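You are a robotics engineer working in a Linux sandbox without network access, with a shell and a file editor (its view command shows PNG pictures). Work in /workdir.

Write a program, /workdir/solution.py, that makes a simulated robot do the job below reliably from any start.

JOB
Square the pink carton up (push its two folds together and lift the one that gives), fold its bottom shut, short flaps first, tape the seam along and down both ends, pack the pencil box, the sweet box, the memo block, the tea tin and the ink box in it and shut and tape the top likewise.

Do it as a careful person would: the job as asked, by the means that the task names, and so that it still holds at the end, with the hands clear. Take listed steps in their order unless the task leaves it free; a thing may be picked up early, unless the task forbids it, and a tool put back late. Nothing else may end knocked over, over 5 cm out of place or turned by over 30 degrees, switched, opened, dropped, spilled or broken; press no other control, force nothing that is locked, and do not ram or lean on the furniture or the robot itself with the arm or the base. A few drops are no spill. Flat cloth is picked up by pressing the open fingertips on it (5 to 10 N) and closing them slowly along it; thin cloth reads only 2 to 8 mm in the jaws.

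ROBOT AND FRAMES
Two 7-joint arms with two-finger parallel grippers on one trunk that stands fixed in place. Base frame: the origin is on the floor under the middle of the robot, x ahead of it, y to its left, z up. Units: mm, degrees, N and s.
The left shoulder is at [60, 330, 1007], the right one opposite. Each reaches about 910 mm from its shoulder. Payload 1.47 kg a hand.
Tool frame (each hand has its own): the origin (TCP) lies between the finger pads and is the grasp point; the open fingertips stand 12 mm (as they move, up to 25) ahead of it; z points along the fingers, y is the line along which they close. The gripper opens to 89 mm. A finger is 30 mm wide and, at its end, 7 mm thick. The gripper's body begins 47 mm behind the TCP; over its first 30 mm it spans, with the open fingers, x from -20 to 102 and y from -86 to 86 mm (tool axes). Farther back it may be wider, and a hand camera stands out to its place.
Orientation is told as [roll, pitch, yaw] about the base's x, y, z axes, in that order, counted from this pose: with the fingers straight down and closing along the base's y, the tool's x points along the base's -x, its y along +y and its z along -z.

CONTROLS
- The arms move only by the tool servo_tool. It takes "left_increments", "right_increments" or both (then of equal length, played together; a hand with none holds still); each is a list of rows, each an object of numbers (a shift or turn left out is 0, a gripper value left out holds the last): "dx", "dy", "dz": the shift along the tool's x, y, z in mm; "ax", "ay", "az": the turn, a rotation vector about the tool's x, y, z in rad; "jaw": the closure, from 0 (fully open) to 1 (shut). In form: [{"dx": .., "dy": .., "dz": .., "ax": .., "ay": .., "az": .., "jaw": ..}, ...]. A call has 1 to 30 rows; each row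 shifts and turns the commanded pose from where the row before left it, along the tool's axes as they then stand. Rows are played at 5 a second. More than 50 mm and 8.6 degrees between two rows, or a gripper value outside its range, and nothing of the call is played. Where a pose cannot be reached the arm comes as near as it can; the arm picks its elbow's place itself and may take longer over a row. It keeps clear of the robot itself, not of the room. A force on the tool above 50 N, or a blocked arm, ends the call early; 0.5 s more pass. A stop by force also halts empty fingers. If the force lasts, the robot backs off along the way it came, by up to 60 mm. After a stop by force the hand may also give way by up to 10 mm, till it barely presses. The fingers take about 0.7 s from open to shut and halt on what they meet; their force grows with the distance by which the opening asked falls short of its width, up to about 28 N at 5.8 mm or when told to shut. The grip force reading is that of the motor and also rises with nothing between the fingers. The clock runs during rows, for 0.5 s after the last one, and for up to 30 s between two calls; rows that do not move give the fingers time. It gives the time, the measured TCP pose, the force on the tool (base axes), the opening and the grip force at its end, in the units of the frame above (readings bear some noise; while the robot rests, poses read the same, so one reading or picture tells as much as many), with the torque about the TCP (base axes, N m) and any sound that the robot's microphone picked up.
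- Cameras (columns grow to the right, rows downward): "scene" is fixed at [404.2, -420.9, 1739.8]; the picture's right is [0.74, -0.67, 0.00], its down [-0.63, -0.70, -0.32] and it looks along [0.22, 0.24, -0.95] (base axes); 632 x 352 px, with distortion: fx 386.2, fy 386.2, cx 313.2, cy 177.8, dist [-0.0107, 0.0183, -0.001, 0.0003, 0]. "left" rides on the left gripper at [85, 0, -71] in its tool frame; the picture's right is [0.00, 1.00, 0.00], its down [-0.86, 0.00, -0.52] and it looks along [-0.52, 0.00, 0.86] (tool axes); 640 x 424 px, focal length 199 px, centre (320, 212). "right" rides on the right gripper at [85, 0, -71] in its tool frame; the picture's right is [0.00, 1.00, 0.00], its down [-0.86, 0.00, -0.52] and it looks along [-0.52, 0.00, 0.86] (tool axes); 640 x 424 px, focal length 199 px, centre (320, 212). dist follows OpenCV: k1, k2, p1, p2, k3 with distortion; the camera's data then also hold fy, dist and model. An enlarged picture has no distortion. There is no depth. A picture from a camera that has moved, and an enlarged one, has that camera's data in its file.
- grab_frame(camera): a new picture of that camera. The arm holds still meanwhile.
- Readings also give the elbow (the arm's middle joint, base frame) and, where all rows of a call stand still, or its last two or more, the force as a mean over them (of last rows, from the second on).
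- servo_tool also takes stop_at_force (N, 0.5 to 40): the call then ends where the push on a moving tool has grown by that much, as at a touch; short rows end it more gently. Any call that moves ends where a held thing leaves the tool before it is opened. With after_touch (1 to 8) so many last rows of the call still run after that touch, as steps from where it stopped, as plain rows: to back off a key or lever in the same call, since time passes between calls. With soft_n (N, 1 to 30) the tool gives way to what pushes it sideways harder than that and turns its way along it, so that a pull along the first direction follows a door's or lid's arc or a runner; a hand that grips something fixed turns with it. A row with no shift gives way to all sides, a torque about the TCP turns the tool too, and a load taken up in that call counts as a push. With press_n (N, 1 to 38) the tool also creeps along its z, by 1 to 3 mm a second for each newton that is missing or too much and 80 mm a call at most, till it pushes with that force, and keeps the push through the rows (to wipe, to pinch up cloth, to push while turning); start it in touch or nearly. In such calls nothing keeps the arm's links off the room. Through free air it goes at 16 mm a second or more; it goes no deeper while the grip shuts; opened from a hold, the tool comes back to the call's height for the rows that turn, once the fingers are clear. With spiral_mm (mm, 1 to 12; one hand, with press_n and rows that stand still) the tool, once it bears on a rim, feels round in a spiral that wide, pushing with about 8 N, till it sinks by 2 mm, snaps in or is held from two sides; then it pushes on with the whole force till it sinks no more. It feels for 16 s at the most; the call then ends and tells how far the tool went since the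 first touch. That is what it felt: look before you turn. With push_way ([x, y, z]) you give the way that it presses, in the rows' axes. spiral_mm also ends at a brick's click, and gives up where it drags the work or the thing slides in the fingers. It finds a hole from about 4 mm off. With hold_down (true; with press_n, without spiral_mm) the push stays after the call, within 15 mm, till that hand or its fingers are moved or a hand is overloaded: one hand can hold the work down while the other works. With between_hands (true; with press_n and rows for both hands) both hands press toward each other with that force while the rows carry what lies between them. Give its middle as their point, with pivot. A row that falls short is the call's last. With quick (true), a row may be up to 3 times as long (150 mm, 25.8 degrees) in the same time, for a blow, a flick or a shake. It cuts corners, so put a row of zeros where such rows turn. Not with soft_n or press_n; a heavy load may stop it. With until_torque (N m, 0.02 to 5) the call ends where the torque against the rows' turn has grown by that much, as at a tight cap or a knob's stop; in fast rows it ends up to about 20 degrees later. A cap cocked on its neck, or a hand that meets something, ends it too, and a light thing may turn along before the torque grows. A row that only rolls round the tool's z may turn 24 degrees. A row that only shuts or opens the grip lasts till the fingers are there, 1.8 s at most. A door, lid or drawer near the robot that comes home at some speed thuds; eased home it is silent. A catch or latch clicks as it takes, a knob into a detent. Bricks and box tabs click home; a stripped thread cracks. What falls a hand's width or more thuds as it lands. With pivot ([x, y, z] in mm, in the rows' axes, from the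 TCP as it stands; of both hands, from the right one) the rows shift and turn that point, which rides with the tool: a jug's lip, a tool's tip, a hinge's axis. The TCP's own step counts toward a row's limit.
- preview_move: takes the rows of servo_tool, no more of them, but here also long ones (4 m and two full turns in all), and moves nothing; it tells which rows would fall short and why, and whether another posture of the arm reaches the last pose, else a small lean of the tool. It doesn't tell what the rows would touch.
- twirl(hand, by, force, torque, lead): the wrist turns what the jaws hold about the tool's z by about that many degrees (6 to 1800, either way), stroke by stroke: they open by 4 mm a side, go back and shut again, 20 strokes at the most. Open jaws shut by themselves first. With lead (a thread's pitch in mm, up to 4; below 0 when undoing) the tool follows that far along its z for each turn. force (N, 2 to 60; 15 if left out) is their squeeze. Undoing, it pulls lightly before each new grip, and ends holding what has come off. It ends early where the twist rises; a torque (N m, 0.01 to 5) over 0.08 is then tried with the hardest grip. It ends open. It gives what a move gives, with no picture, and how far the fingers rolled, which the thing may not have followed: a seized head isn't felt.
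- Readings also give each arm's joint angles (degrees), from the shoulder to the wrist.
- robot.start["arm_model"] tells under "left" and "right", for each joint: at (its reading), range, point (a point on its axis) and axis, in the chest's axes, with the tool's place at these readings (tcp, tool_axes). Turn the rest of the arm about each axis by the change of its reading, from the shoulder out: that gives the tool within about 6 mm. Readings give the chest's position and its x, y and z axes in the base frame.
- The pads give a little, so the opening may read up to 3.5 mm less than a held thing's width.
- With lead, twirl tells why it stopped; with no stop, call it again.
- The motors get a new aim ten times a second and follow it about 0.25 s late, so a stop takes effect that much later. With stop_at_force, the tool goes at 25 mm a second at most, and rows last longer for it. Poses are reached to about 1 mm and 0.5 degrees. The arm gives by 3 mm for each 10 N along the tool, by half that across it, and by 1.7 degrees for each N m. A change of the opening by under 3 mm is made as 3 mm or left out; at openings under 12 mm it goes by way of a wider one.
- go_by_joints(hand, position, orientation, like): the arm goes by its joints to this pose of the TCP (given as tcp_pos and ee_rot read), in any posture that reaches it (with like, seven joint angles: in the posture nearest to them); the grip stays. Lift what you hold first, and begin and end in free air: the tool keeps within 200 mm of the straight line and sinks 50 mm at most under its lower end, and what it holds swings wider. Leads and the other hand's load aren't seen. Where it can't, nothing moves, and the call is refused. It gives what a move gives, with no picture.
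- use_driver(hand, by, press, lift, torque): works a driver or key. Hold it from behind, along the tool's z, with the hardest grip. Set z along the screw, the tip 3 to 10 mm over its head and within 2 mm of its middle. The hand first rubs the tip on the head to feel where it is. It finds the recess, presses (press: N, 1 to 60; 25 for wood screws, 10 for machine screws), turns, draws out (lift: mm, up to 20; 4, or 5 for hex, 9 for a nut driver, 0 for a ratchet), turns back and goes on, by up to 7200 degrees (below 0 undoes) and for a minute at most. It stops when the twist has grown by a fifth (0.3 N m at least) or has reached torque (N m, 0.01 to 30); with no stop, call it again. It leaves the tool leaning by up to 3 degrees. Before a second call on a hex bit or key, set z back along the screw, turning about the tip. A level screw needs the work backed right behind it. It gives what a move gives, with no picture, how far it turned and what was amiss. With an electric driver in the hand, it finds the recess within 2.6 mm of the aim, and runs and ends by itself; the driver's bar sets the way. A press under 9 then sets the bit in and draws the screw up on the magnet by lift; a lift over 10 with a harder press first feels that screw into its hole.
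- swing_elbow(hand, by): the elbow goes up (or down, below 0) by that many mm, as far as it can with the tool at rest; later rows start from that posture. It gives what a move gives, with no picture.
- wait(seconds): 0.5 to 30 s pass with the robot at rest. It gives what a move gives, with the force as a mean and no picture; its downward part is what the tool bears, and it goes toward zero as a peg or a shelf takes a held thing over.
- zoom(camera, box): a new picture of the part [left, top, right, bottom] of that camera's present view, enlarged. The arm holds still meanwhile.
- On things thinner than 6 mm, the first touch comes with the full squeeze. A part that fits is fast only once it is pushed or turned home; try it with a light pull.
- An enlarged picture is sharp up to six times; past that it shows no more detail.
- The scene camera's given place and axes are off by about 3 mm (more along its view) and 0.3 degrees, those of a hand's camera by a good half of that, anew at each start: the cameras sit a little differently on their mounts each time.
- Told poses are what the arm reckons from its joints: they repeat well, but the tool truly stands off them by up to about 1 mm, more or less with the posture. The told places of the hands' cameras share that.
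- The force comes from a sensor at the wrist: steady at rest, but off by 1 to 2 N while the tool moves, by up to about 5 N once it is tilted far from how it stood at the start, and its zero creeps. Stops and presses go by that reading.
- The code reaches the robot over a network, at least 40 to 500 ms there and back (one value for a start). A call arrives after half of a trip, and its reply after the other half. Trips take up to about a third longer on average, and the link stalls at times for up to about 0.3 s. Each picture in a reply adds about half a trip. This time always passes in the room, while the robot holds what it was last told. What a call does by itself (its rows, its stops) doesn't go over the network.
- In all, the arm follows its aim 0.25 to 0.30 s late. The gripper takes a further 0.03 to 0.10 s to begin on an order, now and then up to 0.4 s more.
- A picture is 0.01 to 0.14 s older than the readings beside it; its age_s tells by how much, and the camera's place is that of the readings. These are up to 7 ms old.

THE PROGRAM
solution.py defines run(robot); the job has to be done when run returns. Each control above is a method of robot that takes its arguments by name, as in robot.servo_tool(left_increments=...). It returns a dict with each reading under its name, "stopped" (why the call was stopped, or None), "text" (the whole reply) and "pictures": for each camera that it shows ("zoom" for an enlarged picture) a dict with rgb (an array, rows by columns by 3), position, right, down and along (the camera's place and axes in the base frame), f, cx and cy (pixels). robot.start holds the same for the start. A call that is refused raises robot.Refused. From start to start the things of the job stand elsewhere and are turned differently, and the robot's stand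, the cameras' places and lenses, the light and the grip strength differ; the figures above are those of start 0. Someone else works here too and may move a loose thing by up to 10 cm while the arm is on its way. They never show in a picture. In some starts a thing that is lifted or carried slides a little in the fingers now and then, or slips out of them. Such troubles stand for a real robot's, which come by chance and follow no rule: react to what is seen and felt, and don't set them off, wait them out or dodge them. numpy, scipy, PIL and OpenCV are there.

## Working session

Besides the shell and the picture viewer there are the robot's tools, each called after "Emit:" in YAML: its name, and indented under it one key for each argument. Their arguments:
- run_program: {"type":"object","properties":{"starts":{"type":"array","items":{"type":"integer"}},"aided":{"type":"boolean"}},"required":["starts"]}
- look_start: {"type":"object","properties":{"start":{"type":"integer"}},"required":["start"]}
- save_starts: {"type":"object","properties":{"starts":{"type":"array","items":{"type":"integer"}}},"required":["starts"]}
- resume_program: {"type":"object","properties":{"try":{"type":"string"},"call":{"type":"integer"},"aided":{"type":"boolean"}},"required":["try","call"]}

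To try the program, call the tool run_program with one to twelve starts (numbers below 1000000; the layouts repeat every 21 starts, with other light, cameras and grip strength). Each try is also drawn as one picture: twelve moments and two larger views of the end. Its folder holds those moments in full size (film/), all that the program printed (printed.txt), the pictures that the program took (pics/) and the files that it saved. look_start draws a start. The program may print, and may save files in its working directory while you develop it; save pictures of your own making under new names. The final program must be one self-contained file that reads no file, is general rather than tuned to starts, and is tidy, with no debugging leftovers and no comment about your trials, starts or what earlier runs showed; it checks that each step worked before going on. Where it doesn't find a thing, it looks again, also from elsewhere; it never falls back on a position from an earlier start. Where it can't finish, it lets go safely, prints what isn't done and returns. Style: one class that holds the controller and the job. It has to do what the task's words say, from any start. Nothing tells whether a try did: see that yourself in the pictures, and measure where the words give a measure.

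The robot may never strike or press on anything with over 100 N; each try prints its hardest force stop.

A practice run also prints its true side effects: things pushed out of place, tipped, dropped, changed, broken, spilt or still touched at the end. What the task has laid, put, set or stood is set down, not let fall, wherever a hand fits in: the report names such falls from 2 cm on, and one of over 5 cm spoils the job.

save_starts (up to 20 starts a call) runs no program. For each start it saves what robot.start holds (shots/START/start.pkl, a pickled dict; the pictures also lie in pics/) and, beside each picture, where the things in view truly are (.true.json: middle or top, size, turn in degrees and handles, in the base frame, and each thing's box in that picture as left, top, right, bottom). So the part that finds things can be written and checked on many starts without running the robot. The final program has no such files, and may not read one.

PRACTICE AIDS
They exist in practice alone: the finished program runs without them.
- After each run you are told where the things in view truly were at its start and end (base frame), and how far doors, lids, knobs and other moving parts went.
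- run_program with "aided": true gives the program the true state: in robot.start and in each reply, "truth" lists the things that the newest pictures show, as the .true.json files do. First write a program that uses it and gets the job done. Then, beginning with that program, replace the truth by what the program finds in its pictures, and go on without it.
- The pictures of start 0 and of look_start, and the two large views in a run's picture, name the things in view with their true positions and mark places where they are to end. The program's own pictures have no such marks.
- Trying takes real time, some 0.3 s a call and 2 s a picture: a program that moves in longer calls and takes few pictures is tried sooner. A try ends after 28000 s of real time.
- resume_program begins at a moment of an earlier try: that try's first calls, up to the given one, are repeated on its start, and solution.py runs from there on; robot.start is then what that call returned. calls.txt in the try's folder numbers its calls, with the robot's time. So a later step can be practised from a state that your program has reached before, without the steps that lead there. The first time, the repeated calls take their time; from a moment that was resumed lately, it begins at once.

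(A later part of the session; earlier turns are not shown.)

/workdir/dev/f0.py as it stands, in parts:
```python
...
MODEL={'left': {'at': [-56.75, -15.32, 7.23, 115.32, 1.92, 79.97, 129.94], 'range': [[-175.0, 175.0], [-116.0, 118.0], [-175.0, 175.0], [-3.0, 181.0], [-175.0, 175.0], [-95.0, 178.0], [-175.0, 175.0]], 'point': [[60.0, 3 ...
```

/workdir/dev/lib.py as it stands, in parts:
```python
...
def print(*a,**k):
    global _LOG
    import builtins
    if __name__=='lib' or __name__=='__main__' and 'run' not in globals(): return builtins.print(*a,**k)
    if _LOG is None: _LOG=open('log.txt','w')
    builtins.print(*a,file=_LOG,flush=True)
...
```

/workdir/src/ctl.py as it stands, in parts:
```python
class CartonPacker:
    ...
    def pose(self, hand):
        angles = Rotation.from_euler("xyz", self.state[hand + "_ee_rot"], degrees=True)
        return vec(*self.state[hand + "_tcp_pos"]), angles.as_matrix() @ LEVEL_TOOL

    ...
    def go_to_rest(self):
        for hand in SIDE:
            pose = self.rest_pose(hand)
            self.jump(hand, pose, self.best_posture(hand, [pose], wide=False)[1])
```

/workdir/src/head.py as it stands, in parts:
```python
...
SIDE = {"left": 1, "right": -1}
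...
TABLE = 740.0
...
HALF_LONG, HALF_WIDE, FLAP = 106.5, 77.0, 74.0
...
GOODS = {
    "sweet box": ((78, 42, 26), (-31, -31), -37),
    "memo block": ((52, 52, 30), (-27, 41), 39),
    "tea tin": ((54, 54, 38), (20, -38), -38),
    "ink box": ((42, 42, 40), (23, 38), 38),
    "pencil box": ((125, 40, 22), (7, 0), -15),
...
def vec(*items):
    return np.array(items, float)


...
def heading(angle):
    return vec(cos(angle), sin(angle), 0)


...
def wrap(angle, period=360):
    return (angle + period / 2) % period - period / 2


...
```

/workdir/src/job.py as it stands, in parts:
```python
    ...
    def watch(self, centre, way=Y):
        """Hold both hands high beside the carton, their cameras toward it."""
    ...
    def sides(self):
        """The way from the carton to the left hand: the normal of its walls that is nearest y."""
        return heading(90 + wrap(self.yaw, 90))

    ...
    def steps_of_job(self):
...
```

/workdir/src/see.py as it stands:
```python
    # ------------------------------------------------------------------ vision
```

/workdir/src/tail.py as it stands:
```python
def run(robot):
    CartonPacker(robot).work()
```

```bash
cd /workdir; cat src/job.py
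```

```text
    # ------------------------------------------------------- handling the goods

    def grasp_pose(self, name, centre, way, tilt=0.0, offset=0.0):
        """Grip a good by the top of its sides; `way` is the camera's side of the hand."""
        size = GOODS[name][0]
        axes = leaning(way, tilt, way)
        lowest = max(4.0, size[2] - 12 - 0.2 * tilt)
        point = centre + way * (offset + 0.12 * tilt) + Z * (lowest + 16 * sin(tilt))
        return tip_at(point, axes, opening=size[1])

    def grasp_ways(self, name, yaw):
        length, width, _ = GOODS[name][0]
        period = 30 if name == "tea tin" else 90 if length == width else 180
        return [heading(yaw + turn) for turn in range(0, 360, period)]

    def gap_to_goods(self, point, but):
        """Distance from a point on the table to the nearest other good."""
        gaps = [np.inf]
        for name, (centre, yaw) in self.goods.items():
            if name != but and name not in self.packed:
                local = np.abs(turned(Z, -yaw) @ (point - centre))[:2]
                gaps.append(np.linalg.norm(np.maximum(local - vec(*GOODS[name][0][:2]) / 2, 0)))
        return min(gaps)

    def finger_room(self, name, way):
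        centre, across = self.goods[name][0], np.cross(Z, way)
        reach = GOODS[name][0][1] / 2 + 22
        return min(self.gap_to_goods(centre + across * side * reach + way * along, name)
                   for side in (-1, 1) for along in (-16, 0, 16))

    def choose_grasp(self, name, after, tilts, offset=0.0):
        """The easiest (way, tilt) of the left hand, given the poses `after` the grasp."""
        centre, yaw = self.goods[name]
        outward = unit(centre - self.shoulder("left"))
        for tilt in tilts:
            options = []
            for way in self.grasp_ways(name, yaw):
                if tilt and way @ outward < 0.3:
                    continue
                grasp = self.grasp_pose(name, centre, way, tilt, offset)
                path = [raised(grasp, 90), grasp, raised(grasp, 50)] + after(way, tilt)
                ease = self.best_posture("left", path, wide=False)[0]
                options.append((ease - 3 * max(0, 10 - self.finger_room(name, way)), way))
            ease, way = max(options, key=lambda option: option[0], default=(-np.inf, None))
            if ease > 25:
                return way, tilt
        return None

    def pick(self, name, after, tilts=(0,), offset=0.0):
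        """Look at a good from close by and grip it; gives (way, tilt), or None if it failed."""
        width = GOODS[name][0][1]
        for _ in range(4):
            choice = self.choose_grasp(name, after, tilts, offset)
            if choice is None:
                return None
            way, tilt = choice
            centre = self.goods[name][0]
            grasp = self.grasp_pose(name, centre, way, tilt, offset)
            hover = raised(grasp, 90)
            self.prepare("left", [raised(grasp, 130), grasp, raised(grasp, 50)] + after(way, tilt))
            self.move(left=[raised(grasp, 130) + (OPEN,), hover], step=45)
            self.settle("left")
            if not self.sight_good(name):
                return None
            found, yaw = self.goods[name]
            nearest = max(self.grasp_ways(name, bearing(way) if name == "tea tin" else yaw),
                          key=lambda other: other @ way)
            if np.linalg.norm(found - centre) < 25 and nearest @ way > cos(15):
                break
        grasp = self.grasp_pose(name, found, nearest, tilt, offset)
        self.move(left=raised(grasp, 32) + (width + 20,))
        if not self.move(left=grasp, step=5, touch=5) and abs(self.jaws("left", 0) - width) < 6:
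            self.load["left"] = name
            return nearest, tilt
        self.jaws("left", width + 20)
        self.move(left=raised(grasp, 90))
        return None

    def set_down(self, pose, opening):
        """Lower the left hand to a pose, or until its load is borne, and let go."""
        self.move(left=pose, step=4, touch=4)
        self.require(not self.lost("left"), "a held thing slipped out")
        self.load["left"] = None
        self.jaws("left", opening)

    def drag(self, hand, start, goal, opening):
        """Press the fingertips on a flat thing and slide it over the table."""
        self.prepare(hand, [raised(start, 120), start, goal, raised(goal, 120)])
        self.move(**{hand: [raised(start, 120) + (opening,), raised(start, 14)]}, step=45)
        self.require(self.move(**{hand: raised(start, -14)}, step=2.5, touch=3),
                     "nothing lies under the fingers")
        depth = self.pose(hand)[0][2] - start[0][2] - 2.5
        self.move(**{hand: [raised(start, depth), raised(goal, depth)]}, step=14, turn=3)
        self.move(**{hand: [raised(goal, 15), raised(goal, 120)]}, step=25)
        self.settle(hand)

    def pull_nearer(self, name):
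        """Slide a good that is too far to be gripped toward the left arm."""
        centre, yaw = self.goods[name]
        hand = min(SIDE, key=lambda hand: np.linalg.norm(centre - self.shoulder(hand)))
        outward = unit(centre - self.shoulder(hand))
        axes = leaning(outward, 42, outward)
        top = centre + Z * GOODS[name][0][2]
        goal = top + 110 * unit(self.shoulder("left") - centre)
        self.drag(hand, tip_at(top, axes, -16), tip_at(goal, axes, -16), 22)

    def park(self, name):
        """Stand a good to the left of the working place, ready for a grip from above."""
        spot = max((vec(x, y, TABLE) for x, y in PARKING),
                   key=lambda spot: min(self.gap_to_goods(spot, name), 85))

        def after(way, tilt):
            turn = np.clip(wrap(90 - bearing(way), 180), -45, 45) if tilt else 0
            goal = heading(bearing(way) + turn) if tilt else Y * np.sign(way[1] + 1e-6)
            pose = self.grasp_pose(name, spot, goal, tilt)
            return [raised(pose, 48), pose]

        choice = self.pick(name, after, tilts=(0, 15, 28, 42))
        if choice is None:
            return False
        above, pose = after(*choice)
        self.move(left=[raised(self.aim["left"], 48), above, raised(pose, 8)], step=25)
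        self.set_down(raised(pose, -1), GOODS[name][0][1] + 20)
        self.move(left=raised(pose, 100))
        self.goods[name] = spot, bearing(pose[1][:, 0])
        return True

    def clear_table(self):
        """Move the goods out of the way of the carton and the hands."""
        self.survey_goods()
        for _ in range(14):
            waiting = [name for name, (centre, _) in self.goods.items() if centre[1] < 350]
            if not waiting:
                return
            name = min(waiting, key=lambda name: np.linalg.norm(self.goods[name][0]
                                                                - self.shoulder("left")))
            if self.park(name):
                continue
            if self.choose_grasp(name, lambda way, tilt: [], (0, 15, 28, 42)) is None:
                self.pull_nearer(name)
            self.go_to_rest()
            self.survey_goods()
        raise RuntimeError("the goods could not be moved aside")

    # ---------------------------------------------------------------- squaring

    def watch(self, centre, way=Y):
        """Hold both hands high beside the carton, their cameras toward it."""
        poses = {}
        for hand, side in SIDE.items():
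            out = side * way
            poses[hand] = centre + 270 * out + 330 * Z, leaning(-out, 25, out)
            self.prepare(hand, [poses[hand]])
        self.move(**poses, step=45)
        for hand in SIDE:
            self.settle(hand)

    def bring_flat_carton(self):
        """Slide the flat carton to the working place; gives its front wall's middle and yaw."""
        middle, yaw = self.find_flat()
        for _ in range(4):
            self.watch(vec(600, middle[1] - 70, TABLE))
            middle, yaw = self.sight_tube(middle, yaw, 2)[:2]
            if np.linalg.norm(middle - FLAT_SPOT) < 20 and abs(yaw + 90) < 8:
                return middle, yaw
            start, goal = (tip_at(point + 105 * heading(angle) + 9 * Z,
                                  tool_axes(-Z, heading(angle + 90)), opening=OPEN)
                           for point, angle in ((middle, yaw), (FLAT_SPOT, -90)))
            self.move(left=self.rest_pose("left"), step=45)
            self.drag("right", start, goal, OPEN)
            middle, yaw = FLAT_SPOT, -90.0
        raise RuntimeError("the flat carton could not be brought within reach")

    @staticmethod
    def fold_pose(middle, yaw, angle, squeeze, lift=0.0, across=0.0):
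        """The right fingers at the right fold of a tube that is open by `angle`."""
        along = heading(yaw)
        point = (middle + along * (RIGHT_FOLD - squeeze - 150 * (1 - cos(angle)))
                 + Z * (lift + 150 * (sin(angle) - sin(2))) + across * np.cross(Z, along))
        return tip_at(point, tool_axes(-Z, along), -16, 44)

    def push_folds(self, middle, yaw, height):
        """Push the two folds together and lift the right one; True if the tube opened."""
        along = heading(yaw)

        def left(squeeze, lift, lean=2):
            point = middle + along * (LEFT_FOLD + squeeze) + Z * (lift + 32 * (sin(lean) - sin(2)))
            return tip_at(point, leaning(along, lean, -along), -16, 44)

        def right(angle, squeeze, lift):
            return self.fold_pose(middle, yaw, angle, squeeze, lift)

        self.move(left=[left(-30, 200) + (44,), left(-12, 70), left(-12, 8)],
                  right=[right(2, -30, 200) + (44,), right(2, -12, 70), right(2, -12, 8)])
        self.require(self.move(left=left(-12, -6), step=1.5, touch=2), "the table was not felt")
        low = self.pose("left")[0][2] - left(0, 0)[0][2] + 0.8
        self.require(self.move(right=right(2, -12, -6), step=1.5, touch=2), "the table was not felt")
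        high = self.pose("right")[0][2] - right(2, 0, 0)[0][2] + height
        plan = ((2, -8), (2, 8), (4, 12), (4, 26), (7, 25), (10, 22), (15, 16), (22, 11), (32, 8))
        self.move(left=[left(squeeze, low) for _, squeeze in plan],
                  right=[right(angle, squeeze, high - max(0, angle - 15) / 6)
                         for angle, squeeze in plan], step=4)
        opened = abs(self.force("left") @ along) < 14
        if opened:
            plan = ((45, 4, 2), (55, 3, 2), (66, 2, 10), (77, 2, 18), (87, 2, 24))
            lefts = [left(squeeze + 1, low, lean) for _, squeeze, lean in plan]
            rights = [right(angle, squeeze, high - 3 - angle / 22) for angle, squeeze, _ in plan]
            self.move(left=lefts, right=rights, step=6)
            self.wait(7)
            self.move(left=lefts[::-1] + [left(0, low)] * 2,
                      right=[right(angle, squeeze, high - 6) for angle, squeeze in
                             ((82, 0), (77, 0), (66, 0), (55, 0), (45, -2), (35, -5), (25, -12))],
                      step=8)
        self.move(left=[left(-14, low + 2), left(-20, 200)],
                  right=[right(25, -25, high), right(25, -35, 160)], step=20)
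        return opened

    def overbend(self, middle, yaw):
        """Pin the lowest flap and bend the tube well past square, so that it stays square."""
        along = heading(yaw)
        across = np.cross(Z, along)
        pinning = leaning(across, 65, Z)

        def pin(back, lift):
            return tip_at(middle + 20 * along - back * across + lift * Z, pinning, -16, 35)

        def wall(angle):
            point = (middle + along * (105 + 133 * cos(angle)) - 20 * across
                     + Z * (1.5 + 133 * sin(angle)))
            return tip_at(point, tool_axes(-Z, along), -16, 44)

        def fold(angle, squeeze=0, lift=-14):
            return self.fold_pose(middle, yaw, angle, squeeze, lift, -20)

        entry = [raised((middle - 190 * along - 230 * across, pinning), 260), pin(215, 110),
                 pin(170, 14), pin(112, 11)]
        self.prepare("left", entry)
        self.move(left=[entry[0] + (35,)] + entry[1:],
                  right=[fold(20, -25, 150) + (44,), fold(20, -14)])
        self.require(self.move(left=pin(112, -8), step=3, touch=4), "the flap was not felt")
        self.move(left=raised(self.pose("left"), -14))
        self.move(right=[fold(angle) for angle in range(20, 86, 5)]
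                  + [wall(angle) for angle in range(95, 136, 5)], step=10)
        self.wait(8)
        self.move(right=[wall(angle) for angle in range(130, 89, -10)]
                  + [fold(angle, -3) for angle in (80, 70, 60)] + [fold(60, -30, 127)], step=15)
        self.move(left=[pin(112, 13), pin(200, 30), entry[1], entry[0]], step=25)

    def square_up(self):
        middle, yaw = self.bring_flat_carton()
        angle = 2
        for height in (7.5, 9.5, 6.0, 7.5):
            opened = self.push_folds(middle, yaw, height)
            self.watch(middle)
            middle, yaw, angle = self.sight_tube(middle, yaw, 45 if opened else 2)
            if angle > 18:
                break
        self.require(angle > 18, "the carton did not open")
        for _ in range(2):
            self.overbend(middle, yaw)
            self.watch(middle)
            middle, yaw, angle = self.sight_tube(middle, yaw, 90)
            if angle > 70:
                break
        self.require(angle > 70, "the carton does not stay square")
        self.centre, self.yaw = middle + heading(yaw) * 75 * cos(angle), yaw

    # ---------------------------------------------------------- turning it over

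    def roll_over(self, start, goal, ways, half, rolls, swing):
        """Clamp the carton between both hands and roll it about the line between them.

        `start` and `goal` are that line's middle, `ways` its yaws, `swing` its top height.
        """
        def pose(hand, share, gap, height):
            line = heading(ways[0] + (ways[1] - ways[0]) * share)
            out = SIDE[hand] * line
            axes = turned(line, rolls[0] + (rolls[1] - rolls[0]) * share) @ leaning(-out, 60, Z)
            middle = start + (goal - start) * share
            return tip_at(vec(*middle[:2], height) + out * (half + gap), axes, 16, 45)

        top = TABLE + swing
        arc = [(0, start[2] + 20), (0.15, top - 8), (0.3, top), (0.5, top + 2), (0.7, top),
               (0.85, top - 8), (1, goal[2] + 15), (1, goal[2] + 2)]
        for hand in SIDE:
            self.prepare(hand, [pose(hand, 0, 110, TABLE + 280), pose(hand, 0, 50, start[2])]
                         + [pose(hand, share, 0, height) for share, height in arc]
                         + [pose(hand, 1, 110, TABLE + 280)])
        self.move(**{hand: [pose(hand, 0, 110, TABLE + 280) + (53,),
                            pose(hand, 0, 75, start[2] + 40), pose(hand, 0, 35, start[2])]
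                     for hand in SIDE})
        self.move(**{hand: pose(hand, 0, -8, start[2]) for hand in SIDE}, step=5)
        squeeze = (self.force("left") - self.force("right")) @ heading(ways[0]) / 2
        self.require(squeeze > 4, "the carton is not between the hands")
        self.move(**{hand: [pose(hand, share, -8, height) for share, height in arc]
                     for hand in SIDE}, step=10, turn=4)
        self.move(**{hand: pose(hand, 1, 6, goal[2] + 2) for hand in SIDE}, step=4)
        self.move(**{hand: [pose(hand, 1, 40, goal[2] + 2), pose(hand, 1, 110, TABLE + 280)]
                     for hand in SIDE})

    def stand_bottom_up(self):
        self.roll_over(self.centre + HALF_WIDE * Z, BOX_SPOT + ON_FLAPS * Z,
                       (self.yaw + 180, 90), HALF_LONG + 1.5, (-40, 50), 160)
        self.centre, self.yaw = BOX_SPOT, -90.0

    def turn_upright(self):
        """Two quarter turns: on to one end, then on to the taped bottom."""
        self.look_at_box(ON_FLAPS, 90, 90)
        along, way = heading(SEAM_YAW), SEAM_YAW + 90
        lying = BOX_SPOT + (HALF_LONG + 1.5) * Z
        self.roll_over(self.centre + ON_FLAPS * Z, lying, (self.yaw + 90, way), HALF_WIDE + 1.5,
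                       (45, -45), 176)
        self.roll_over(lying + 28 * along, BOX_SPOT + (ON_BOTTOM + 28) * Z, (way, way),
                       HALF_WIDE + 1.5, (45, -45), 148)
        self.centre, self.yaw = BOX_SPOT, SEAM_YAW

    # ------------------------------------------------------------------- flaps

    def sides(self):
        """The way from the carton to the left hand: the normal of its walls that is nearest y."""
        return heading(90 + wrap(self.yaw, 90))

    def look_at_box(self, level, short, long):
        """Measure the standing carton, whose upper flaps are about at these angles."""
        self.watch(self.centre, self.sides())
        return self.sight_box(level, short, long)

    def flap_pose(self, hand, half, hinge, angle, lean, gap=0.0, radius=52.0, face=1):
        """Fingertips on the outer (1) or inner (-1) face of the flap on that hand's side."""
        out = SIDE[hand] * self.sides()
        axes = leaning(-out, lean, out)
        board, normal = Z * cos(angle) - out * sin(angle), out * cos(angle) + Z * sin(angle)
        clear = 1.5 + gap + 16 * abs(axes[:, 0] @ normal)
        point = self.centre + half * out + hinge * Z + radius * board + face * clear * normal
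        return tip_at(point, axes)

    def fold_short_flaps(self, level):
        """Card keeps three fifths of a bend, so the flaps are bent far into the carton."""
        def pose(hand, angle, gap=0, radius=52):
            return self.flap_pose(hand, HALF_LONG, level + SHORT_HINGE, angle,
                                  np.interp(angle, (100, 150), (25, 10)), gap, radius)

        self.move(**{hand: [pose(hand, 0, 50, 120) + (18,), pose(hand, 0, 20)] for hand in SIDE})
        self.move(**{hand: [pose(hand, angle) for angle in range(0, 151, 10)] for hand in SIDE},
                  step=10)
        self.wait(7)
        self.move(**{hand: [pose(hand, angle) for angle in range(140, 59, -20)]
                     + [pose(hand, 50, 70)] for hand in SIDE}, step=18)

    def fold_long_flaps(self, level, rest):
        def pose(hand, angle, gap=0, radius=50):
            # A flap that leans out is met at its edge, and by the fingers' side.
            radius += np.interp(angle, (-50, -30), (12, 0))
            return self.flap_pose(hand, HALF_WIDE, level + LONG_HINGE, angle,
                                  np.interp(angle, (-30, 0), (45, 30)), gap, radius)

        start = pose("left", rest, 25), pose("right", rest, 25)
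        self.move(left=[raised(start[0], 70) + (44,), start[0]],
                  right=[raised(start[1], 70) + (44,), start[1]])
        self.move(**{hand: [pose(hand, angle) for angle in np.linspace(rest, 90, 14)]
                     + [pose(hand, 90, -3)] for hand in SIDE}, step=8)
        self.wait(4)
        self.move(**{hand: [pose(hand, angle) for angle in (80, 65, 50, 35)] + [pose(hand, 35, 50)]
                     for hand in SIDE}, step=12)

    def splay_long_flaps(self):
        """Bend the long top flaps outward, to make room for the hand."""
        def pose(hand, angle, gap=0, radius=55):
            return self.flap_pose(hand, HALF_WIDE, ON_BOTTOM + LONG_HINGE, angle, 20, gap, radius, -1)

        self.move(**{hand: [pose(hand, 0, -20, 130) + (44,), pose(hand, 0, 12, 100),
                            pose(hand, 0, 12)] for hand in SIDE})
        self.move(**{hand: [pose(hand, angle) for angle in np.linspace(0, -SPLAY / 0.6, 10)]
                     for hand in SIDE}, step=10)
        self.wait(6)
        self.move(**{hand: [pose(hand, angle) for angle in (-65, -50, -35)] + [pose(hand, -35, 0, 130)]
                     for hand in SIDE}, step=15)

    def swing_to(self, yaw, level, splay):
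        """Pinch the long flap on the near or right side and slide the carton round by it."""
        def pinch(share, back=0):
            out = heading(self.yaw + (yaw - self.yaw) * share - 90)
            board = Z * cos(splay) + out * sin(splay)
            centre = self.centre + (BOX_SPOT - self.centre) * share
            point = centre + HALF_WIDE * out + (level + LONG_HINGE) * Z + (54 + back) * board
            return point, tool_axes(-board, np.cross(Z, out))

        arc = [pinch(share) for share in np.linspace(0, 1, 12)]
        entry, leave = raised(pinch(0, 60), 40), raised(pinch(1, 60), 40)
        self.prepare("right", [entry] + arc + [leave])
        self.move(left=self.rest_pose("left"), right=entry + (50,), step=45)
        self.move(right=[pinch(0, 60), arc[0]], step=20)
        self.require(1.5 < self.jaws("right", 0) < 8, "the flap was missed")
        self.move(right=arc, step=12, turn=5)
        self.jaws("right", 44)
        self.move(right=[pinch(1, 60), leave], step=25)
        self.centre, self.yaw = BOX_SPOT, yaw

    def shut(self, level, splay):
        """Fold the flaps that point up, the short ones first."""
        if self.yaw > -50:
            self.look_at_box(level, 0, -splay)
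            self.swing_to(-90.0, level, splay)
        self.look_at_box(level, 0, -splay)
        self.fold_short_flaps(level)
        self.look_at_box(level, 90, -splay)
        self.swing_to(SEAM_YAW, level, splay)
        self.look_at_box(level, 90, -splay)
        self.fold_long_flaps(level, -splay)

    # ------------------------------------------------------------------ taping

    @staticmethod
    def gun_grip(frame, origin):
        """The hand's pose on the handle of a gun that has these axes and origin."""
        return origin + frame @ GUN_GRIP, frame @ leaning(X, GUN_SLANT, X)

    def roller_at(self, point, lean, longer=0.0):
        """The pose with the roller at a point, the handle leaning toward the robot's end."""
        travel = -heading(self.yaw)
        head, side = -Z * cos(lean) - travel * sin(lean), np.cross(Z, travel)
        frame = np.column_stack([head, np.cross(side, head), side])
        return self.gun_grip(frame, point - frame @ (ROLLER + longer * X))

    def take_gun(self):
        middle, yaw = self.find_gun()
        grip = self.gun_grip(turned(Z, yaw), middle + GUN_HEIGHT * Z)
        self.move(right=self.rest_pose("right", self.aim["right"][1]), step=45)
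        self.jump("right", raised(grip, 140), vec(-15, 10, 0, 130, 0, 60, 0))
        middle, yaw = self.sight_gun(middle, yaw)
        grip = self.gun_grip(turned(Z, yaw), middle + GUN_HEIGHT * Z)
        self.move(right=[raised(grip, 60) + (49,), raised(grip, 35)])
        self.require(not self.move(right=grip, step=5, touch=6), "the fingers met the tape gun")
        self.require(17 < self.jaws("right", 0) < 27, "the tape gun's handle was missed")
        self.load["right"] = "tape gun"
        self.gun_home = grip
        self.move(right=[raised(grip, 20), raised(grip, 280)], step=22)

    def return_gun(self):
        grip = self.gun_home
        self.move(right=[raised(grip, 280), raised(grip, 20)], step=25)
        self.move(right=raised(grip, -2), step=3, touch=5)
        self.load["right"] = None
        self.jaws("right", 49)
        self.move(right=[raised(grip, 60), raised(grip, 200)])
        pose = self.rest_pose("right")
        self.jump("right", pose, self.best_posture("right", [pose], wide=False)[1])

    def tape(self, level):
        """Run the tape up the far end, along the seam and down the near end, and cut it."""
        self.look_at_box(level, 90, 53)
        self.take_gun()
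        top = level + LONG_HINGE + 1.5
        along = heading(self.yaw)
        left = np.cross(Z, along)

        def place(k, across, height):
            return self.centre - k * along + across * left + (top + height) * Z

        # How far the roller stands from the hand is felt on the table.
        aside = vec(*place(-60, -230, 0)[:2], TABLE + ROLLER_RADIUS)
        self.move(right=[self.roller_at(aside + 170 * Z, 3), self.roller_at(aside + 18 * Z, 3)])
        self.settle("right")
        self.require(self.move(right=self.roller_at(aside - 18 * Z, 3), step=2, touch=2.5),
                     "the tape gun did not touch the table")
        longer = self.pose("right")[0][2] - self.roller_at(aside, 3)[0][2] + 1
        self.move(right=self.roller_at(aside + 60 * Z, 3))
        self.settle("right")

        def gun(k, height, lean, across=0.0):
            return self.roller_at(place(k, across, height), lean, longer)

        astride = leaning(heading(self.yaw - 30), 35, Z)
        beside = leaning(-left, 55, Z)

        def hold(height, opening=62):
            return tip_at(place(50, 0, height), astride, -16, 62) + (opening,)

        def anchor(height, across=58):
            return tip_at(place(10, across, height), beside, -16, 62)

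        self.prepare("left", [hold(130)[:2], hold(0)[:2], anchor(50, 90), anchor(0)])
        self.move(left=[hold(130, 80), hold(44, 80)])
        self.move(left=[hold(30, 75), hold(15, 66), hold(0), hold(-13)], step=5)
        self.require(self.force("left")[2] > 8, "the long flaps were missed")
        end = HALF_LONG + 1.5 + ROLLER_RADIUS
        self.move(right=[gun(-end - 22, -55, 3, -170), gun(-end - 22, -55, 3), gun(-end - 8, -55, 3)])
        self.move(right=gun(7 - end, -55, 3), step=2)
        self.move(right=gun(7 - end, 0, 3), step=4)
        self.move(right=[gun(7 - end, 11, 3), gun(19 - end, 11.5, 3), gun(29 - end, 8.5, 3),
                         gun(-65, 8.5, 8)], step=3.5)
        self.move(left=[hold(30), anchor(50, 90), anchor(15)], step=20)
        self.move(left=anchor(-12), step=3)
        for k, lean, height in ((-20, 18, 8), (25, 30, 7), (65, 42, 5), (95, 52, 4)):
            self.move(right=gun(k, height, lean), step=6, turn=2)
        self.move(right=[gun(end - 12, 3, 55), gun(end - 5, -2, 55), gun(end - 4, -8, 55),
                         gun(end - 6, -16, 55)], step=3)
        self.move(right=gun(end - 6, -55, 55), step=4)
        self.move(right=gun(end - 6, -55, 35), turn=2)
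        self.move(right=gun(end + 8, -55, 30), step=3, turn=2)
        self.move(right=[gun(end + 40, -50, 30), gun(end + 30, 0, 25, -170), gun(0, 40, 3, -260)],
                  step=25)
        self.move(left=[anchor(10), anchor(90, 130)], step=15)
        self.return_gun()

    # ----------------------------------------------------------------- packing

    def pack_one(self, name):
        size, (u, v), hand_v = GOODS[name]
        along = heading(self.yaw)
        left = np.cross(Z, along)
        way = -np.sign(hand_v) * left
        offset = (hand_v - v) * (way @ left)
        floor = 44 if name == "pencil box" else 10
        pose = self.grasp_pose(name, self.centre + u * along + v * left + floor * Z, way, 0, offset)
        over = raised((pose[0] - 0.5 * u * along, pose[1]), 190 - floor)
        beside = (over[0] + 260 * left, over[1])
        if self.pick(name, lambda *_: [beside, over, pose], offset=offset) is None:
            return False
        self.move(left=[raised(self.aim["left"], 60), beside, over], step=30)
        self.move(left=[raised(pose, 75), raised(pose, 25)], step=18)
        self.set_down(pose, size[1] + 7)
        self.packed.append(name)
        self.move(left=[raised(pose, 30), over], step=15)
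        self.move(left=beside, step=45)
        return True

    def pack(self):
        self.look_at_box(ON_BOTTOM, 0, 0)
        self.splay_long_flaps()
        self.look_at_box(ON_BOTTOM, 0, -SPLAY)
        self.move(right=self.rest_pose("right"), step=45)
        for name in GOODS:
            self.require(self.pack_one(name), f"the {name} could not be packed")

    # ----------------------------------------------------------------- the job

    def steps_of_job(self):
        return [
            ("move the goods aside", self.clear_table),
            ("square the carton up", self.square_up),
            ("stand it bottom up", self.stand_bottom_up),
            ("fold the bottom shut", lambda: self.shut(ON_FLAPS, 0)),
            ("tape the bottom", lambda: self.tape(ON_FLAPS)),
            ("turn it upright", self.turn_upright),
            ("pack the goods", self.pack),
            ("fold the top shut", lambda: self.shut(ON_BOTTOM, SPLAY)),
            ("tape the top", lambda: self.tape(ON_BOTTOM)),
        ]

    def work(self):
        self.go_to_rest()
        for _, step in self.steps_of_job():
            step()
        self.watch(self.centre, self.sides())
```

```bash
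cd /workdir; sed -n 1,140p dev/f0.py; cat dev/mk.sh dev/log.sh dev/mont.py; ls runs | tail -3; ls runs/$(ls runs | tail -1)
```

```text
T0=740.
sin=lambda t:np.sin(np.radians(t));cos=lambda t:np.cos(np.radians(t))
def at(p,R,x=0,z=24,y=0): return (np.asarray(p,float)-R@A(x,y,z),R)
def dense(path,step=50,ast=15):
    out=[path[0][:2]]
    for w,w2 in zip(path,path[1:]):
        (p,R),(p2,R2)=w[:2],w2[:2]
        rv=Rot.from_matrix(R.T@R2).as_rotvec();n=int(max(1,np.linalg.norm(p2-p)/step,np.degrees(np.linalg.norm(rv))/ast))
        out+=[(p+(p2-p)*k/n,R@Rot.from_rotvec(rv*k/n).as_matrix()) for k in range(1,n+1)]
    return out
def plan(arm,path,qnow=None):
    D=dense(path);best=None;seen=[]
    for up in ((10,20,0,100),(-35,35,45,110),(-60,60,80,120)):
        for w in ((0,60),(80,60),(-80,60),(0,-40),(80,-50),(-80,-50)):
            for q7 in (-110,0,110):
                q,e=arm.ik(*D[0],A(*up,*w,q7),it=40,margin=5)
                if e>1 or any(np.abs(q-s).max()<20 for s in seen): continue
                seen.append(q);Q=[];E=0
                for p,R in D:
                    q,e=arm.ik(p,R,q,it=25,margin=4);Q.append(q);E=max(E,e)
                    if e>30: break
                Q=np.array(Q);m=np.minimum(Q-arm.rng[:,0],arm.rng[:,1]-Q).min()
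                sing=np.abs(Q[:,5]).min() if (Q[:,5]>0).all() or (Q[:,5]<0).all() else 0
                score=min(m,35)+min(sing,30)-5*max(E-1,0)-.15*np.abs(Q[:,2]).max()-.3*max(0,-Q[:,1].min()-20)
                if best is None or score>best[0]: best=(score,Q[0],m,sing,E)
    return best
class Dv(Dev):
    def __init__(s,robot):
        super().__init__(robot)
        m=robot.start.get('arm_model') or MODEL
        s.arm={h:Arm(m[h]) for h in m}
    def goto(s,h,path):
        b=plan(s.arm[h],path);print('  plan',h,'q',b[1].astype(int),'margin',int(b[2]),'sing',int(b[3]),'err',int(b[4]))
        s.joints(h,path[0][0],path[0][1],like=b[1])
    def rep(s,n,c=None,half=220):
        if c is None: s.shot('scene',n)
        else: s.zoomat(n,c,half)
        r=s.s;print('>',n,'FL',r['left_wrist_force'],'FR',r['right_wrist_force'],end=' ');s.flaps()
    def cart(s):
        t=s.truth['pink carton'];return A(*t['centre'][:2],T0),rot(Z,t['yaw'])@X
MODEL={'left': {'at': [-56.75, -15.32, 7.23, 115.32, 1.92, 79.97, 129.94], 'range': [[-175.0, 175.0], [-116.0, 118.0], [-175.0, 175.0], [-3.0, 181.0], [-175.0, 175.0], [-95.0, 178.0], [-175.0, 175.0]], 'point': [[60.0, 330.0, 0.0], [60.0, 330.0, 0.0], [17.6, 265.3, 282.6], [50.6, 303.7, 296.3], [277.6, 571.1, 312.5], [277.6, 571.1, 312.5], [326.3, 629.3, 215.4]], 'axis': [[0.0, 0.0, -1.0], [-0.8362, 0.5484, 0.0], [0.1449, 0.2209, -0.9645], [-0.763, 0.6456, 0.0333], [-0.6314, -0.7553, 0.1756], [-0.7672, 0.6414, 0.0003], [0.0012, 0.0009, 1.0]], 'slides': [False, False, False, False, False, False, False], 'tcp': [326.1, 629.2, 65.6], 'tool_axes': [[-1.0, -0.0008, 0.0012], [-0.0008, 1.0, -0.0009], [-0.0012, -0.0009, -1.0]]}, 'right': {'at': [42.47, -8.0, -13.3, 115.45, -1.97, 72.26, -150.1], 'range': [[-175.0, 175.0], [-116.0, 118.0], [-175.0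, 175.0], [-3.0, 181.0], [-175.0, 175.0], [-95.0, 178.0], [-175.0, 175.0]], 'point': [[60.0, -330.0, 0.0], [60.0, -330.0, 0.0], [29.9, -357.5, 290.1], [75.4, -332.3, 297.3], [380.1, -160.3, 267.2], [380.1, -160.3, 267.2], [446.1, -122.4, 170.3]], 'axis': [[0.0, 0.0, 1.0], [-0.6752, 0.7377, 0.0], [-0.1027, -0.094, 0.9903], [-0.489, 0.8717, 0.032], [0.8263, 0.4747, -0.3032], [-0.4983, 0.867, -0.0008], [0.0018, 0.0001, -1.0]], 'slides': [False, False, False, False, False, False, False], 'tcp': [446.4, -122.4, 20.5], 'tool_axes': [[-1.0, 0.0002, -0.0018], [0.0002, 1.0, 0.0001], [0.0018, 0.0001, -1.0]]}}
#!/bin/bash
cd /workdir/dev; cat lib.py "$@" tail.py > ../solution.py; python3 -m py_compile ../solution.py
#!/bin/bash
cat $(ls -d /workdir/runs/* | tail -1)/log.txt | sed 's/ T=\[[^]]*\]//; s/[a-z]*[TB]=-\?0 //g; s/stopped in row/STOP/' | cut -c1-${1:-190}
import sys,cv2,numpy as np,glob,os
# mont.py rundir cols name...
d=sorted(glob.glob('/workdir/runs/*'))[-1] if sys.argv[1]=='last' else glob.glob('/workdir/runs/'+sys.argv[1]+'*')[0]
cols=int(sys.argv[2]);names=sys.argv[3:]
fs=[]
for n in names:
    fs+=sorted(glob.glob(f'{d}/{n}.png'))
ims=[]
for f in fs:
    im=cv2.imread(f);h,w=im.shape[:2];k=min(640/w,424/h);im=cv2.resize(im,(int(w*k),int(h*k)),interpolation=cv2.INTER_AREA)
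    cv2.putText(im,os.path.basename(f)[:-4],(5,18),0,.6,(0,0,0),3);cv2.putText(im,os.path.basename(f)[:-4],(5,18),0,.6,(0,255,255),1);ims.append(im)
if not ims: cv2.imwrite("/workdir/m.png",np.zeros((8,8,3),np.uint8));sys.exit()
H=max(i.shape[0] for i in ims)
ims=[cv2.copyMakeBorder(i,0,H-i.shape[0],0,640-i.shape[1],0) for i in ims]
while len(ims)%cols: ims.append(np.zeros_like(ims[0]))
g=np.vstack([np.hstack(ims[i:i+cols]) for i in range(0,len(ims),cols)])
k=min(1,float(os.environ.get('W',1500))/g.shape[1]);g=cv2.resize(g,None,fx=k,fy=k,interpolation=cv2.INTER_AREA)
cv2.imwrite('/workdir/m.png',g);print(d,len(fs))
029_start2
030_start2
031_start2
_sc.pkl
_sc.png
a148.pkl
a148.png
a160.pkl
a160.png
calls.txt
film
film.png
log.txt
pics
printed.txt
r148.pkl
r148.png
r160.pkl
r160.png
solution.py
```

```bash
cd /workdir; cat shots/2/pics/000_scene.true.json | python3 -c "
import json,sys
d=json.load(sys.stdin)
for t in (d if isinstance(d,list) else d.get('things',d)): print(t)
"; cat dev/f1.py | head -80
```

```text
{'name': 'pink carton', 'centre': [630.0, -36.0, 742.0], 'size': [210.0, 101.0, 4.0], 'yaw': -84.0, 'tilt': 0, 'foot_top_z': [740.0, 743.0]}
{'name': 'pencil box', 'centre': [842.0, 185.0, 751.0], 'size': [125.0, 40.0, 22.0], 'yaw': 14.0, 'tilt': 0, 'foot_top_z': [740.0, 762.0], 'box': [255, 116, 278, 154]}
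{'name': 'pink carton inside', 'top': [586.0, -41.0, 818.0], 'size': [198.0, 138.0], 'yaw': -84.0}
{'name': 'sweet box', 'centre': [531.0, 186.0, 753.0], 'size': [78.0, 42.0, 26.0], 'yaw': 8.0, 'tilt': 0, 'foot_top_z': [740.0, 766.0], 'box': [261, 212, 279, 238]}
{'name': 'memo block', 'centre': [824.0, 79.0, 755.0], 'size': [52.0, 52.0, 30.0], 'yaw': -78.0, 'tilt': 0, 'foot_top_z': [740.0, 770.0], 'box': [288, 128, 307, 148]}
{'name': 'tea tin', 'centre': [704.0, 294.0, 759.0], 'size': [54.0, 54.0, 38.0], 'yaw': -9.0, 'tilt': 0, 'foot_top_z': [740.0, 778.0], 'box': [226, 166, 244, 184]}
{'name': 'ink box', 'centre': [801.0, 277.0, 760.0], 'size': [42.0, 42.0, 40.0], 'yaw': -114.0, 'tilt': 0, 'foot_top_z': [740.0, 780.0], 'box': [231, 138, 249, 157]}
{'name': 'pink carton back bottom flap', 'centre': [558.0, -195.0, 751.0], 'handles': [[533.0, -232.0, 751.0]], 'moves': 'turns', 'axis': [0.11, -0.99, 0.0], 'pivot': [596.0, -191.0, 751.0], 'now': 0.0, 'shut_open': [90.0, 0.0], 'box': [352, 193, 417, 226]}
{'name': 'pink carton front bottom flap', 'centre': [542.0, -46.0, 742.0], 'handles': [[509.0, -16.0, 742.0]], 'moves': 'turns', 'axis': [-0.11, 0.99, 0.0], 'pivot': [580.0, -42.0, 742.0], 'now': 0.0, 'shut_open': [90.0, 0.0], 'box': [312, 204, 360, 234]}
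{'name': 'pink carton left bottom flap', 'centre': [543.0, -16.0, 748.0], 'handles': [[516.0, -43.0, 749.0]], 'moves': 'turns', 'axis': [0.11, -0.99, 0.03], 'pivot': [580.0, -12.0, 748.0], 'now': 0.0, 'shut_open': [90.0, 0.0], 'box': [308, 203, 354, 233]}
{'name': 'pink carton back wall', 'centre': [647.0, -185.0, 751.0], 'moves': 'turns', 'axis': [-0.99, -0.11, 0.0], 'pivot': [658.0, -290.0, 749.0], 'now': 178.0, 'shut_open': [90.0, 0.0], 'box': [345, 163, 414, 204]}
{'name': 'pink carton left wall', 'centre': [627.0, -6.0, 748.0], 'moves': 'turns', 'axis': [-0.99, -0.11, 0.0], 'pivot': [635.0, -81.0, 749.0], 'now': 2.0, 'shut_open': [90.0, 0.0], 'box': [302, 175, 351, 211]}
{'name': 'pink carton back top flap', 'centre': [735.0, -176.0, 751.0], 'handles': [[765.0, -172.0, 751.0]], 'moves': 'turns', 'axis': [-0.11, 0.99, 0.0], 'pivot': [697.0, -180.0, 751.0], 'now': 0.0, 'shut_open': [90.0, 0.0], 'box': [342, 143, 406, 174]}
{'name': 'pink carton left top flap', 'centre': [711.0, 3.0, 748.0], 'handles': [[741.0, 6.0, 748.0]], 'moves': 'turns', 'axis': [-0.11, 0.99, -0.03], 'pivot': [673.0, -1.0, 748.0], 'now': 0.0, 'shut_open': [90.0, 0.0], 'box': [299, 154, 345, 183]}
{'name': 'pink carton front top flap', 'centre': [719.0, -27.0, 742.0], 'handles': [[748.0, -23.0, 742.0]], 'moves': 'turns', 'axis': [0.11, -0.99, 0.0], 'pivot': [681.0, -31.0, 742.0], 'now': 0.0, 'shut_open': [90.0, 0.0], 'box': [299, 154, 346, 175]}
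def square(d):
    O,a=d.cart();b=np.cross(Z,a)
    Rl=frame(-Z*cos(2)+a*sin(2),x=-a);Rr=frame(-Z,x=a)
    P=lambda u,v,z:O+u*a+v*b+z*Z
    L=lambda pre,z:at(P(-105+pre,0,z),Rl,-16)
    arc=lambda th,pre,v=0,dz=0:at(P(251.7-pre-150*(1-cos(th)),v,zr+dz+150*(sin(th)-sin(2))),Rr,-16)
    zr=0
    d.move(left=[(P(-150,0,220),Rl,.5),L(-10,70),L(-10,8)],right=[(P(280,0,220),Rr,.5),arc(2,-10,0,70),arc(2,-10,0,8)])
    d.move(left=L(-10,-6),step=1.5,stop_at_force=2);zl=d.pose('left')[0][2]-L(0,0)[0][2]+.8
    d.move(right=arc(2,-10,0,-6),step=1.5,stop_at_force=2);zr=d.pose('right')[0][2]-arc(2,0)[0][2]+7.5;print(zl,zr)
    d.strict=False;d.verbose=False
    Ls=[L(-8,zl),L(8,zl),L(12,zl)];Rs=[arc(2,-8),arc(2,8),arc(4,12)]
    for th,pre in ((4,26),(7,25),(10,22),(15,16),(22,11),(32,8)):
        Rs.append(arc(th,pre,0,-max(0,th-15)/6));Ls.append(L(pre,zl))
    d.move(left=Ls,right=Rs,step=4);d.rep('sqA0',O)
    if d.s['left_wrist_force'][1]>14: raise Stop()
    LL=lambda pre,lean:at(P(-105+pre,0,zl+32*(sin(lean)-sin(2))),frame(-Z*cos(lean)+a*sin(lean),x=-a),-16)
    d.move(left=[L(5,zl),L(4,zl),LL(3,10),LL(3,18),LL(3,24)],right=[arc(45,4,0,-4),arc(55,3,0,-5),arc(66,2,0,-6),arc(77,2,0,-7),arc(87,2,0,-7)],step=6);d.rep('sqA',O)
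    d.move(right=[arc(77,0,0,-7),arc(66,0,0,-7),arc(55,0,0,-6),arc(45,0,0,-6),arc(35,-3,0,-6),arc(25,-8,0,-6),arc(20,-12,0,-6)],left=[LL(2,18),LL(2,10),L(2,zl),L(0,zl)],step=8)
    d.strict=True;d.verbose=True
    d.move(left=[L(-10,zl+2),L(-10,180)]);d.rep('sqA2',O)
    O,a=d.cart();b=np.cross(Z,a)
    Ra=frame(-Z*cos(65)+sin(65)*b,x=Z)
    d.move(left=[(P(-150,-200,220),frame(-Z,x=b)),(P(20,-230,150),Ra,.6),at(P(20,-170,12),Ra,-16),at(P(20,-112,10),Ra,-16)])
    d.move(left=at(P(20,-112,-8),Ra,-16),step=3,stop_at_force=4)
    d.strict=False
    d.move(left=(d.pose('left')[0]-14*Z,Ra));d.rep('sqA3',O)
    ov=lambda t,back=0:at(P(105+back+133*cos(t),-20,1.5+133*sin(t)),Rr,-16)
    d.move(right=[arc(20,-12,-20,-18)]+[arc(t,0,-20,-21) for t in range(20,86,5)]+[ov(t) for t in range(95,136,5)],step=10);d.rep('sqB',O)
    d.wait(8);d.rep('sqB1',O)
    d.move(right=[ov(t) for t in range(130,89,-10)]+[arc(t,-3,-20,-21) for t in (80,70,60)]+[arc(60,-30,0,120)],step=15)
    d.move(left=[at(P(20,-112,12),Ra,-16),at(P(20,-200,30),Ra,-16),(P(-60,-260,220),Ra)]);d.rep('sqC',O)
    d.strict=True
    if not 60<d.truth['pink carton left wall']['now']<125: raise Stop()
def sq(c,n,half,phi,ax):
    R=rot(ax,phi)@frame(-n*cos(30)-Z*sin(30),x=Z)
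    return at(c+n*half,R,16)
def flip(d,c0,n,half,h0,c1,n1,h1,phis=(-40,50),jaw=.4,name='flip'):
    N={'left':1,'right':-1}
    yaw=np.degrees(np.arctan2(np.cross(n,n1)[2],n@n1))
    def pose(h,k,gap,z):
        m=rot(Z,yaw*k)@n
        return sq(c0+(c1-c0)*k+z*Z,m*N[h],half+gap,phis[0]+(phis[1]-phis[0])*k,m)
    lift=[(0,h0),(0,h0+20),(.15,152),(.3,160),(.5,162),(.7,160),(.85,152),(1,h1+15),(1,h1+.5)]
    for h in N: d.goto(h,[pose(h,0,110,260),pose(h,0,70,h0)]+[pose(h,k,0,z) for k,z in lift]+[pose(h,1,90,260)])
    d.move(**{h:[pose(h,0,75,h0+40)+(jaw,),pose(h,0,50,h0)] for h in N})
    d.strict=False
    d.move(**{h:pose(h,0,-5,h0) for h in N},step=5);d.rep(name+'0',c0+80*Z)
    d.move(**{h:[pose(h,k,-5,z) for k,z in lift[1:5]] for h in N},step=12,astep=4);d.rep(name+'1',c0+80*Z)
    d.move(**{h:[pose(h,k,-5,z) for k,z in lift[5:]] for h in N},step=8,astep=4);d.rep(name+'2',c0+80*Z)
    d.move(**{h:[pose(h,1,8,h1)] for h in N},step=4)
    d.strict=True
    d.move(**{h:[pose(h,1,40,h1),pose(h,1,110,280)] for h in N});d.rep(name+'3',c0+80*Z)
def run(robot):
    d=Dv(robot)
    d.goto('left',[(A(450,330,1020),frame(-Z,x=Y))]);d.goto('right',[(A(450,-400,1020),frame(-Z,x=-Y))])
    d.rep('look')
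    square(d)
    O,a=d.cart()
    flip(d,O,-a,105,75,A(600,-40,T0),Y,125.5)
```

```bash
cd /workdir; python3 - <<'E'
import re
src=open('dev/f0.py').read()
m=[l for l in src.split('\n') if l.startswith('MODEL=')][0]
open('dev/model.py','w').write(m+'\n')
E
cat > dev/over.py <<'E'


# ======================================================== development overlay
import inspect, pickle, sys, time, traceback
LOG = open("log.txt", "w", buffering=1)
def log(*a): print(*a, file=LOG)
def r0(v): return [int(round(x)) for x in v]
SKIP = {"move", "play", "call", "jaws", "wait", "jump", "grab", "snap", "<lambda>", "<dictcomp>", "<listcomp>"}

class Spy:
    def __init__(s, robot):
        s.r, s.n, s.start, s.Refused, s.truth, s.quiet = robot, CFG.get("call", 0), dict(robot.start), robot.Refused, {}, False
        s.start.setdefault("arm_model", MODEL)
        s.note(robot.start)
    def note(s, out):
        for t in out.get("truth") or []: s.truth[t["name"]] = t
    def __getattr__(s, name):
        f = getattr(s.r, name)
        def call(**kw):
            fr = inspect.currentframe().f_back
            while fr.f_code.co_name in SKIP: fr = fr.f_back
            where = f"{fr.f_code.co_name}:{fr.f_lineno}"
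            try: out = f(**kw)
            except s.Refused as e:
                log("REFUSED", where, name, str(e)[:300]); s.n += 1; raise
            s.n += 1; s.note(out)
            if name in ("servo_tool", "wait", "go_by_joints"):
                txt = out["text"]; extra = ""
                for line in txt.split("\n"):
                    if re.search("heard|out of reach|short|near|itself", line): extra += " | " + line.strip()[:110]
                hands = "".join(k[0].upper() for k in kw if k.endswith("increments")) or kw.get("hand", "w")[0]
                log(f"{s.n} t{out['t']:.0f} {where} {hands} L{r0(out['left_wrist_force'])} R{r0(out['right_wrist_force'])} w{out['left_grip_width']:.0f}/{out['right_grip_width']:.0f}"
                    + (" STOP " + out["stopped"][:70] if out["stopped"] else "") + extra)
            return out
        return call

class Dev(CartonPacker):
    def __init__(s, robot):
        super().__init__(Spy(robot)); s.k = 0; s.truth = s.robot.truth
    def snap(s, name, cams=("scene", "left", "right"), at=None, half=230):
        s.k += 1; pics = {}
        for cam in cams:
            out = s.robot.grab_frame(camera=cam); pics[cam] = out["pictures"][cam]
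        if at is not None:
            p = pics.get("scene") or s.scenecam
            d = at - np.array(p["position"]); z = d @ np.array(p["along"])
            u, v, h = p["cx"] + p["f"] * (d @ np.array(p["right"])) / z, p["cy"] + p["f"] * (d @ np.array(p["down"])) / z, p["f"] * half / z
            box = [int(max(0, u - h * 1.3)), int(max(0, v - h)), int(min(631, u + h * 1.3)), int(min(351, v + h))]
            pics["zoom"] = s.robot.zoom(camera="scene", box=box)["pictures"]["zoom"]
        if "scene" in pics: s.scenecam = pics["scene"]
        tag = f"{s.k:02d}{name}"
        for cam, p in pics.items():
            if cam != "scene" or at is None: cv2.imwrite(f"{tag}_{cam[0]}.png", p["rgb"][..., ::-1])
        meta = {c: {k: v for k, v in p.items() if k != "rgb"} for c, p in pics.items()}
        pickle.dump(dict(cams=meta, truth=dict(s.truth), centre=s.centre, yaw=s.yaw, goods=dict(s.goods),
                         poses={h: s.pose(h) for h in SIDE}), open(tag + ".pkl", "wb"))
        log("  >", tag, s.brief())
    def brief(s):
        T = s.truth; o = ""
        if "pink carton" in T:
            t = T["pink carton"]; o += f"front{r0(t['centre'])} yaw{t['yaw']:.0f} tilt{t['tilt']:.0f} "
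        if "pink carton inside" in T: o += f"in{r0(T['pink carton inside']['top'])} "
        if "pink carton left wall" in T: o += f"tube{T['pink carton left wall']['now']:.0f} "
        for end in ("bottom", "top"):
            o += end[0].upper() + "[" + " ".join(f"{w[0]}{T[n]['now']:.0f}" for w in ("left", "right", "front", "back") if (n := f"pink carton {w} {end} flap") in T) + "] "
        return o
    def peek(s, name): s.snap(name, ("scene",), at=s.centre + 90 * Z)

class Aided(Dev):
    def good_truth(s, name):
        t = s.truth[name]; s.goods[name] = vec(*t["centre"][:2], TABLE), t["yaw"]
    def survey_goods(s):
        s.snap("goods")
        for name in GOODS:
            if name not in s.packed: s.good_truth(name)
        log("   ", {n: (r0(c[:2]), round(y)) for n, (c, y) in s.goods.items()})
    def sight_good(s, name):
        s.snap("good" + name[:3], ("left",)); s.good_truth(name); return True
    def find_flat(s):
        s.snap("flat", ("scene",)); t = s.truth["pink carton"]
        return vec(*t["centre"][:2], TABLE), t["yaw"]
    def sight_tube(s, middle, yaw, angle):
        s.snap("tube", at=middle); t = s.truth["pink carton"]
        return vec(*t["centre"][:2], TABLE), t["yaw"], s.truth["pink carton left wall"]["now"]
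    def sight_box(s, level, short, long):
        s.snap("box", at=s.centre + level * Z); t = s.truth["pink carton"]
        front = vec(*t["centre"][:2], TABLE)
        yaw = s.yaw + wrap(t["yaw"] - s.yaw, 180)
        n = heading(yaw + 90); n = n * np.sign(n @ (s.centre - front))
        log("    box", r0(s.centre), s.yaw, "->", r0(front + HALF_WIDE * n), yaw)
        s.centre, s.yaw = front + HALF_WIDE * n, yaw
    def find_gun(s):
        s.snap("gun", ("scene", "right")); t = s.truth["blue tape gun"]
        return vec(*t["handles"][0][:2], TABLE), t["yaw"]
    def sight_gun(s, middle, yaw):
        s.snap("gunnear", ("right",)); t = s.truth["blue tape gun"]
        return vec(*t["handles"][0][:2], TABLE), t["yaw"]

def run(robot):
    d = (Aided if CFG.get("aided", True) else Dev)(robot)
    try:
        if "setup" in CFG: CFG["setup"](d)
        if not CFG.get("from"): d.go_to_rest()
        for i, (name, step) in enumerate(d.steps_of_job()):
            if CFG.get("from", 0) <= i <= CFG.get("to", 99):
                log(f"== STAGE {i} {name} after call {d.robot.n}  centre {r0(d.centre)} yaw {d.yaw:.0f}")
                step()
        d.watch(d.centre, d.sides()); d.snap("end", at=d.centre + 90 * Z)
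        log("== DONE"); print("DONE")
    except Exception as e:
        log(traceback.format_exc()[-900:]); print("FAILED", repr(e))
        d.snap("fail", at=d.centre + 90 * Z)
E
cat > dev/b.sh <<'E'
#!/bin/bash
# b.sh 'CFG dict'  -> development build;  b.sh final -> final build
cd /workdir
if [ "$1" = final ]; then cat src/head.py src/ctl.py src/see.py src/job.py src/tail.py > solution.py
else { cat src/head.py src/ctl.py src/see.py src/job.py; cat dev/model.py dev/over.py; [ -n "$2" ] && cat dev/$2; echo "CFG = dict($1)"; } > solution.py; fi
python3 -m py_compile solution.py
E
chmod +x dev/b.sh; tail -c 200 src/ctl.py | cat -A | tail -3; head -c 100 src/tail.py | cat -A; dev/b.sh 'to=3'; python3 -c "
import ast;ast.parse(open('/workdir/solution.py').read())"; grep -n "class CartonPacker" -A3 solution.py | head
```

```text
            pose = self.rest_pose(hand)$
            self.jump(hand, pose, self.best_posture(hand, [pose], wide=False)[1])$
$
def run(robot):$
    CartonPacker(robot).work()$
117:class CartonPacker:
118-    """The controller of both arms, the cameras' evaluation and the job itself."""
119-
120-    def __init__(self, robot):
```

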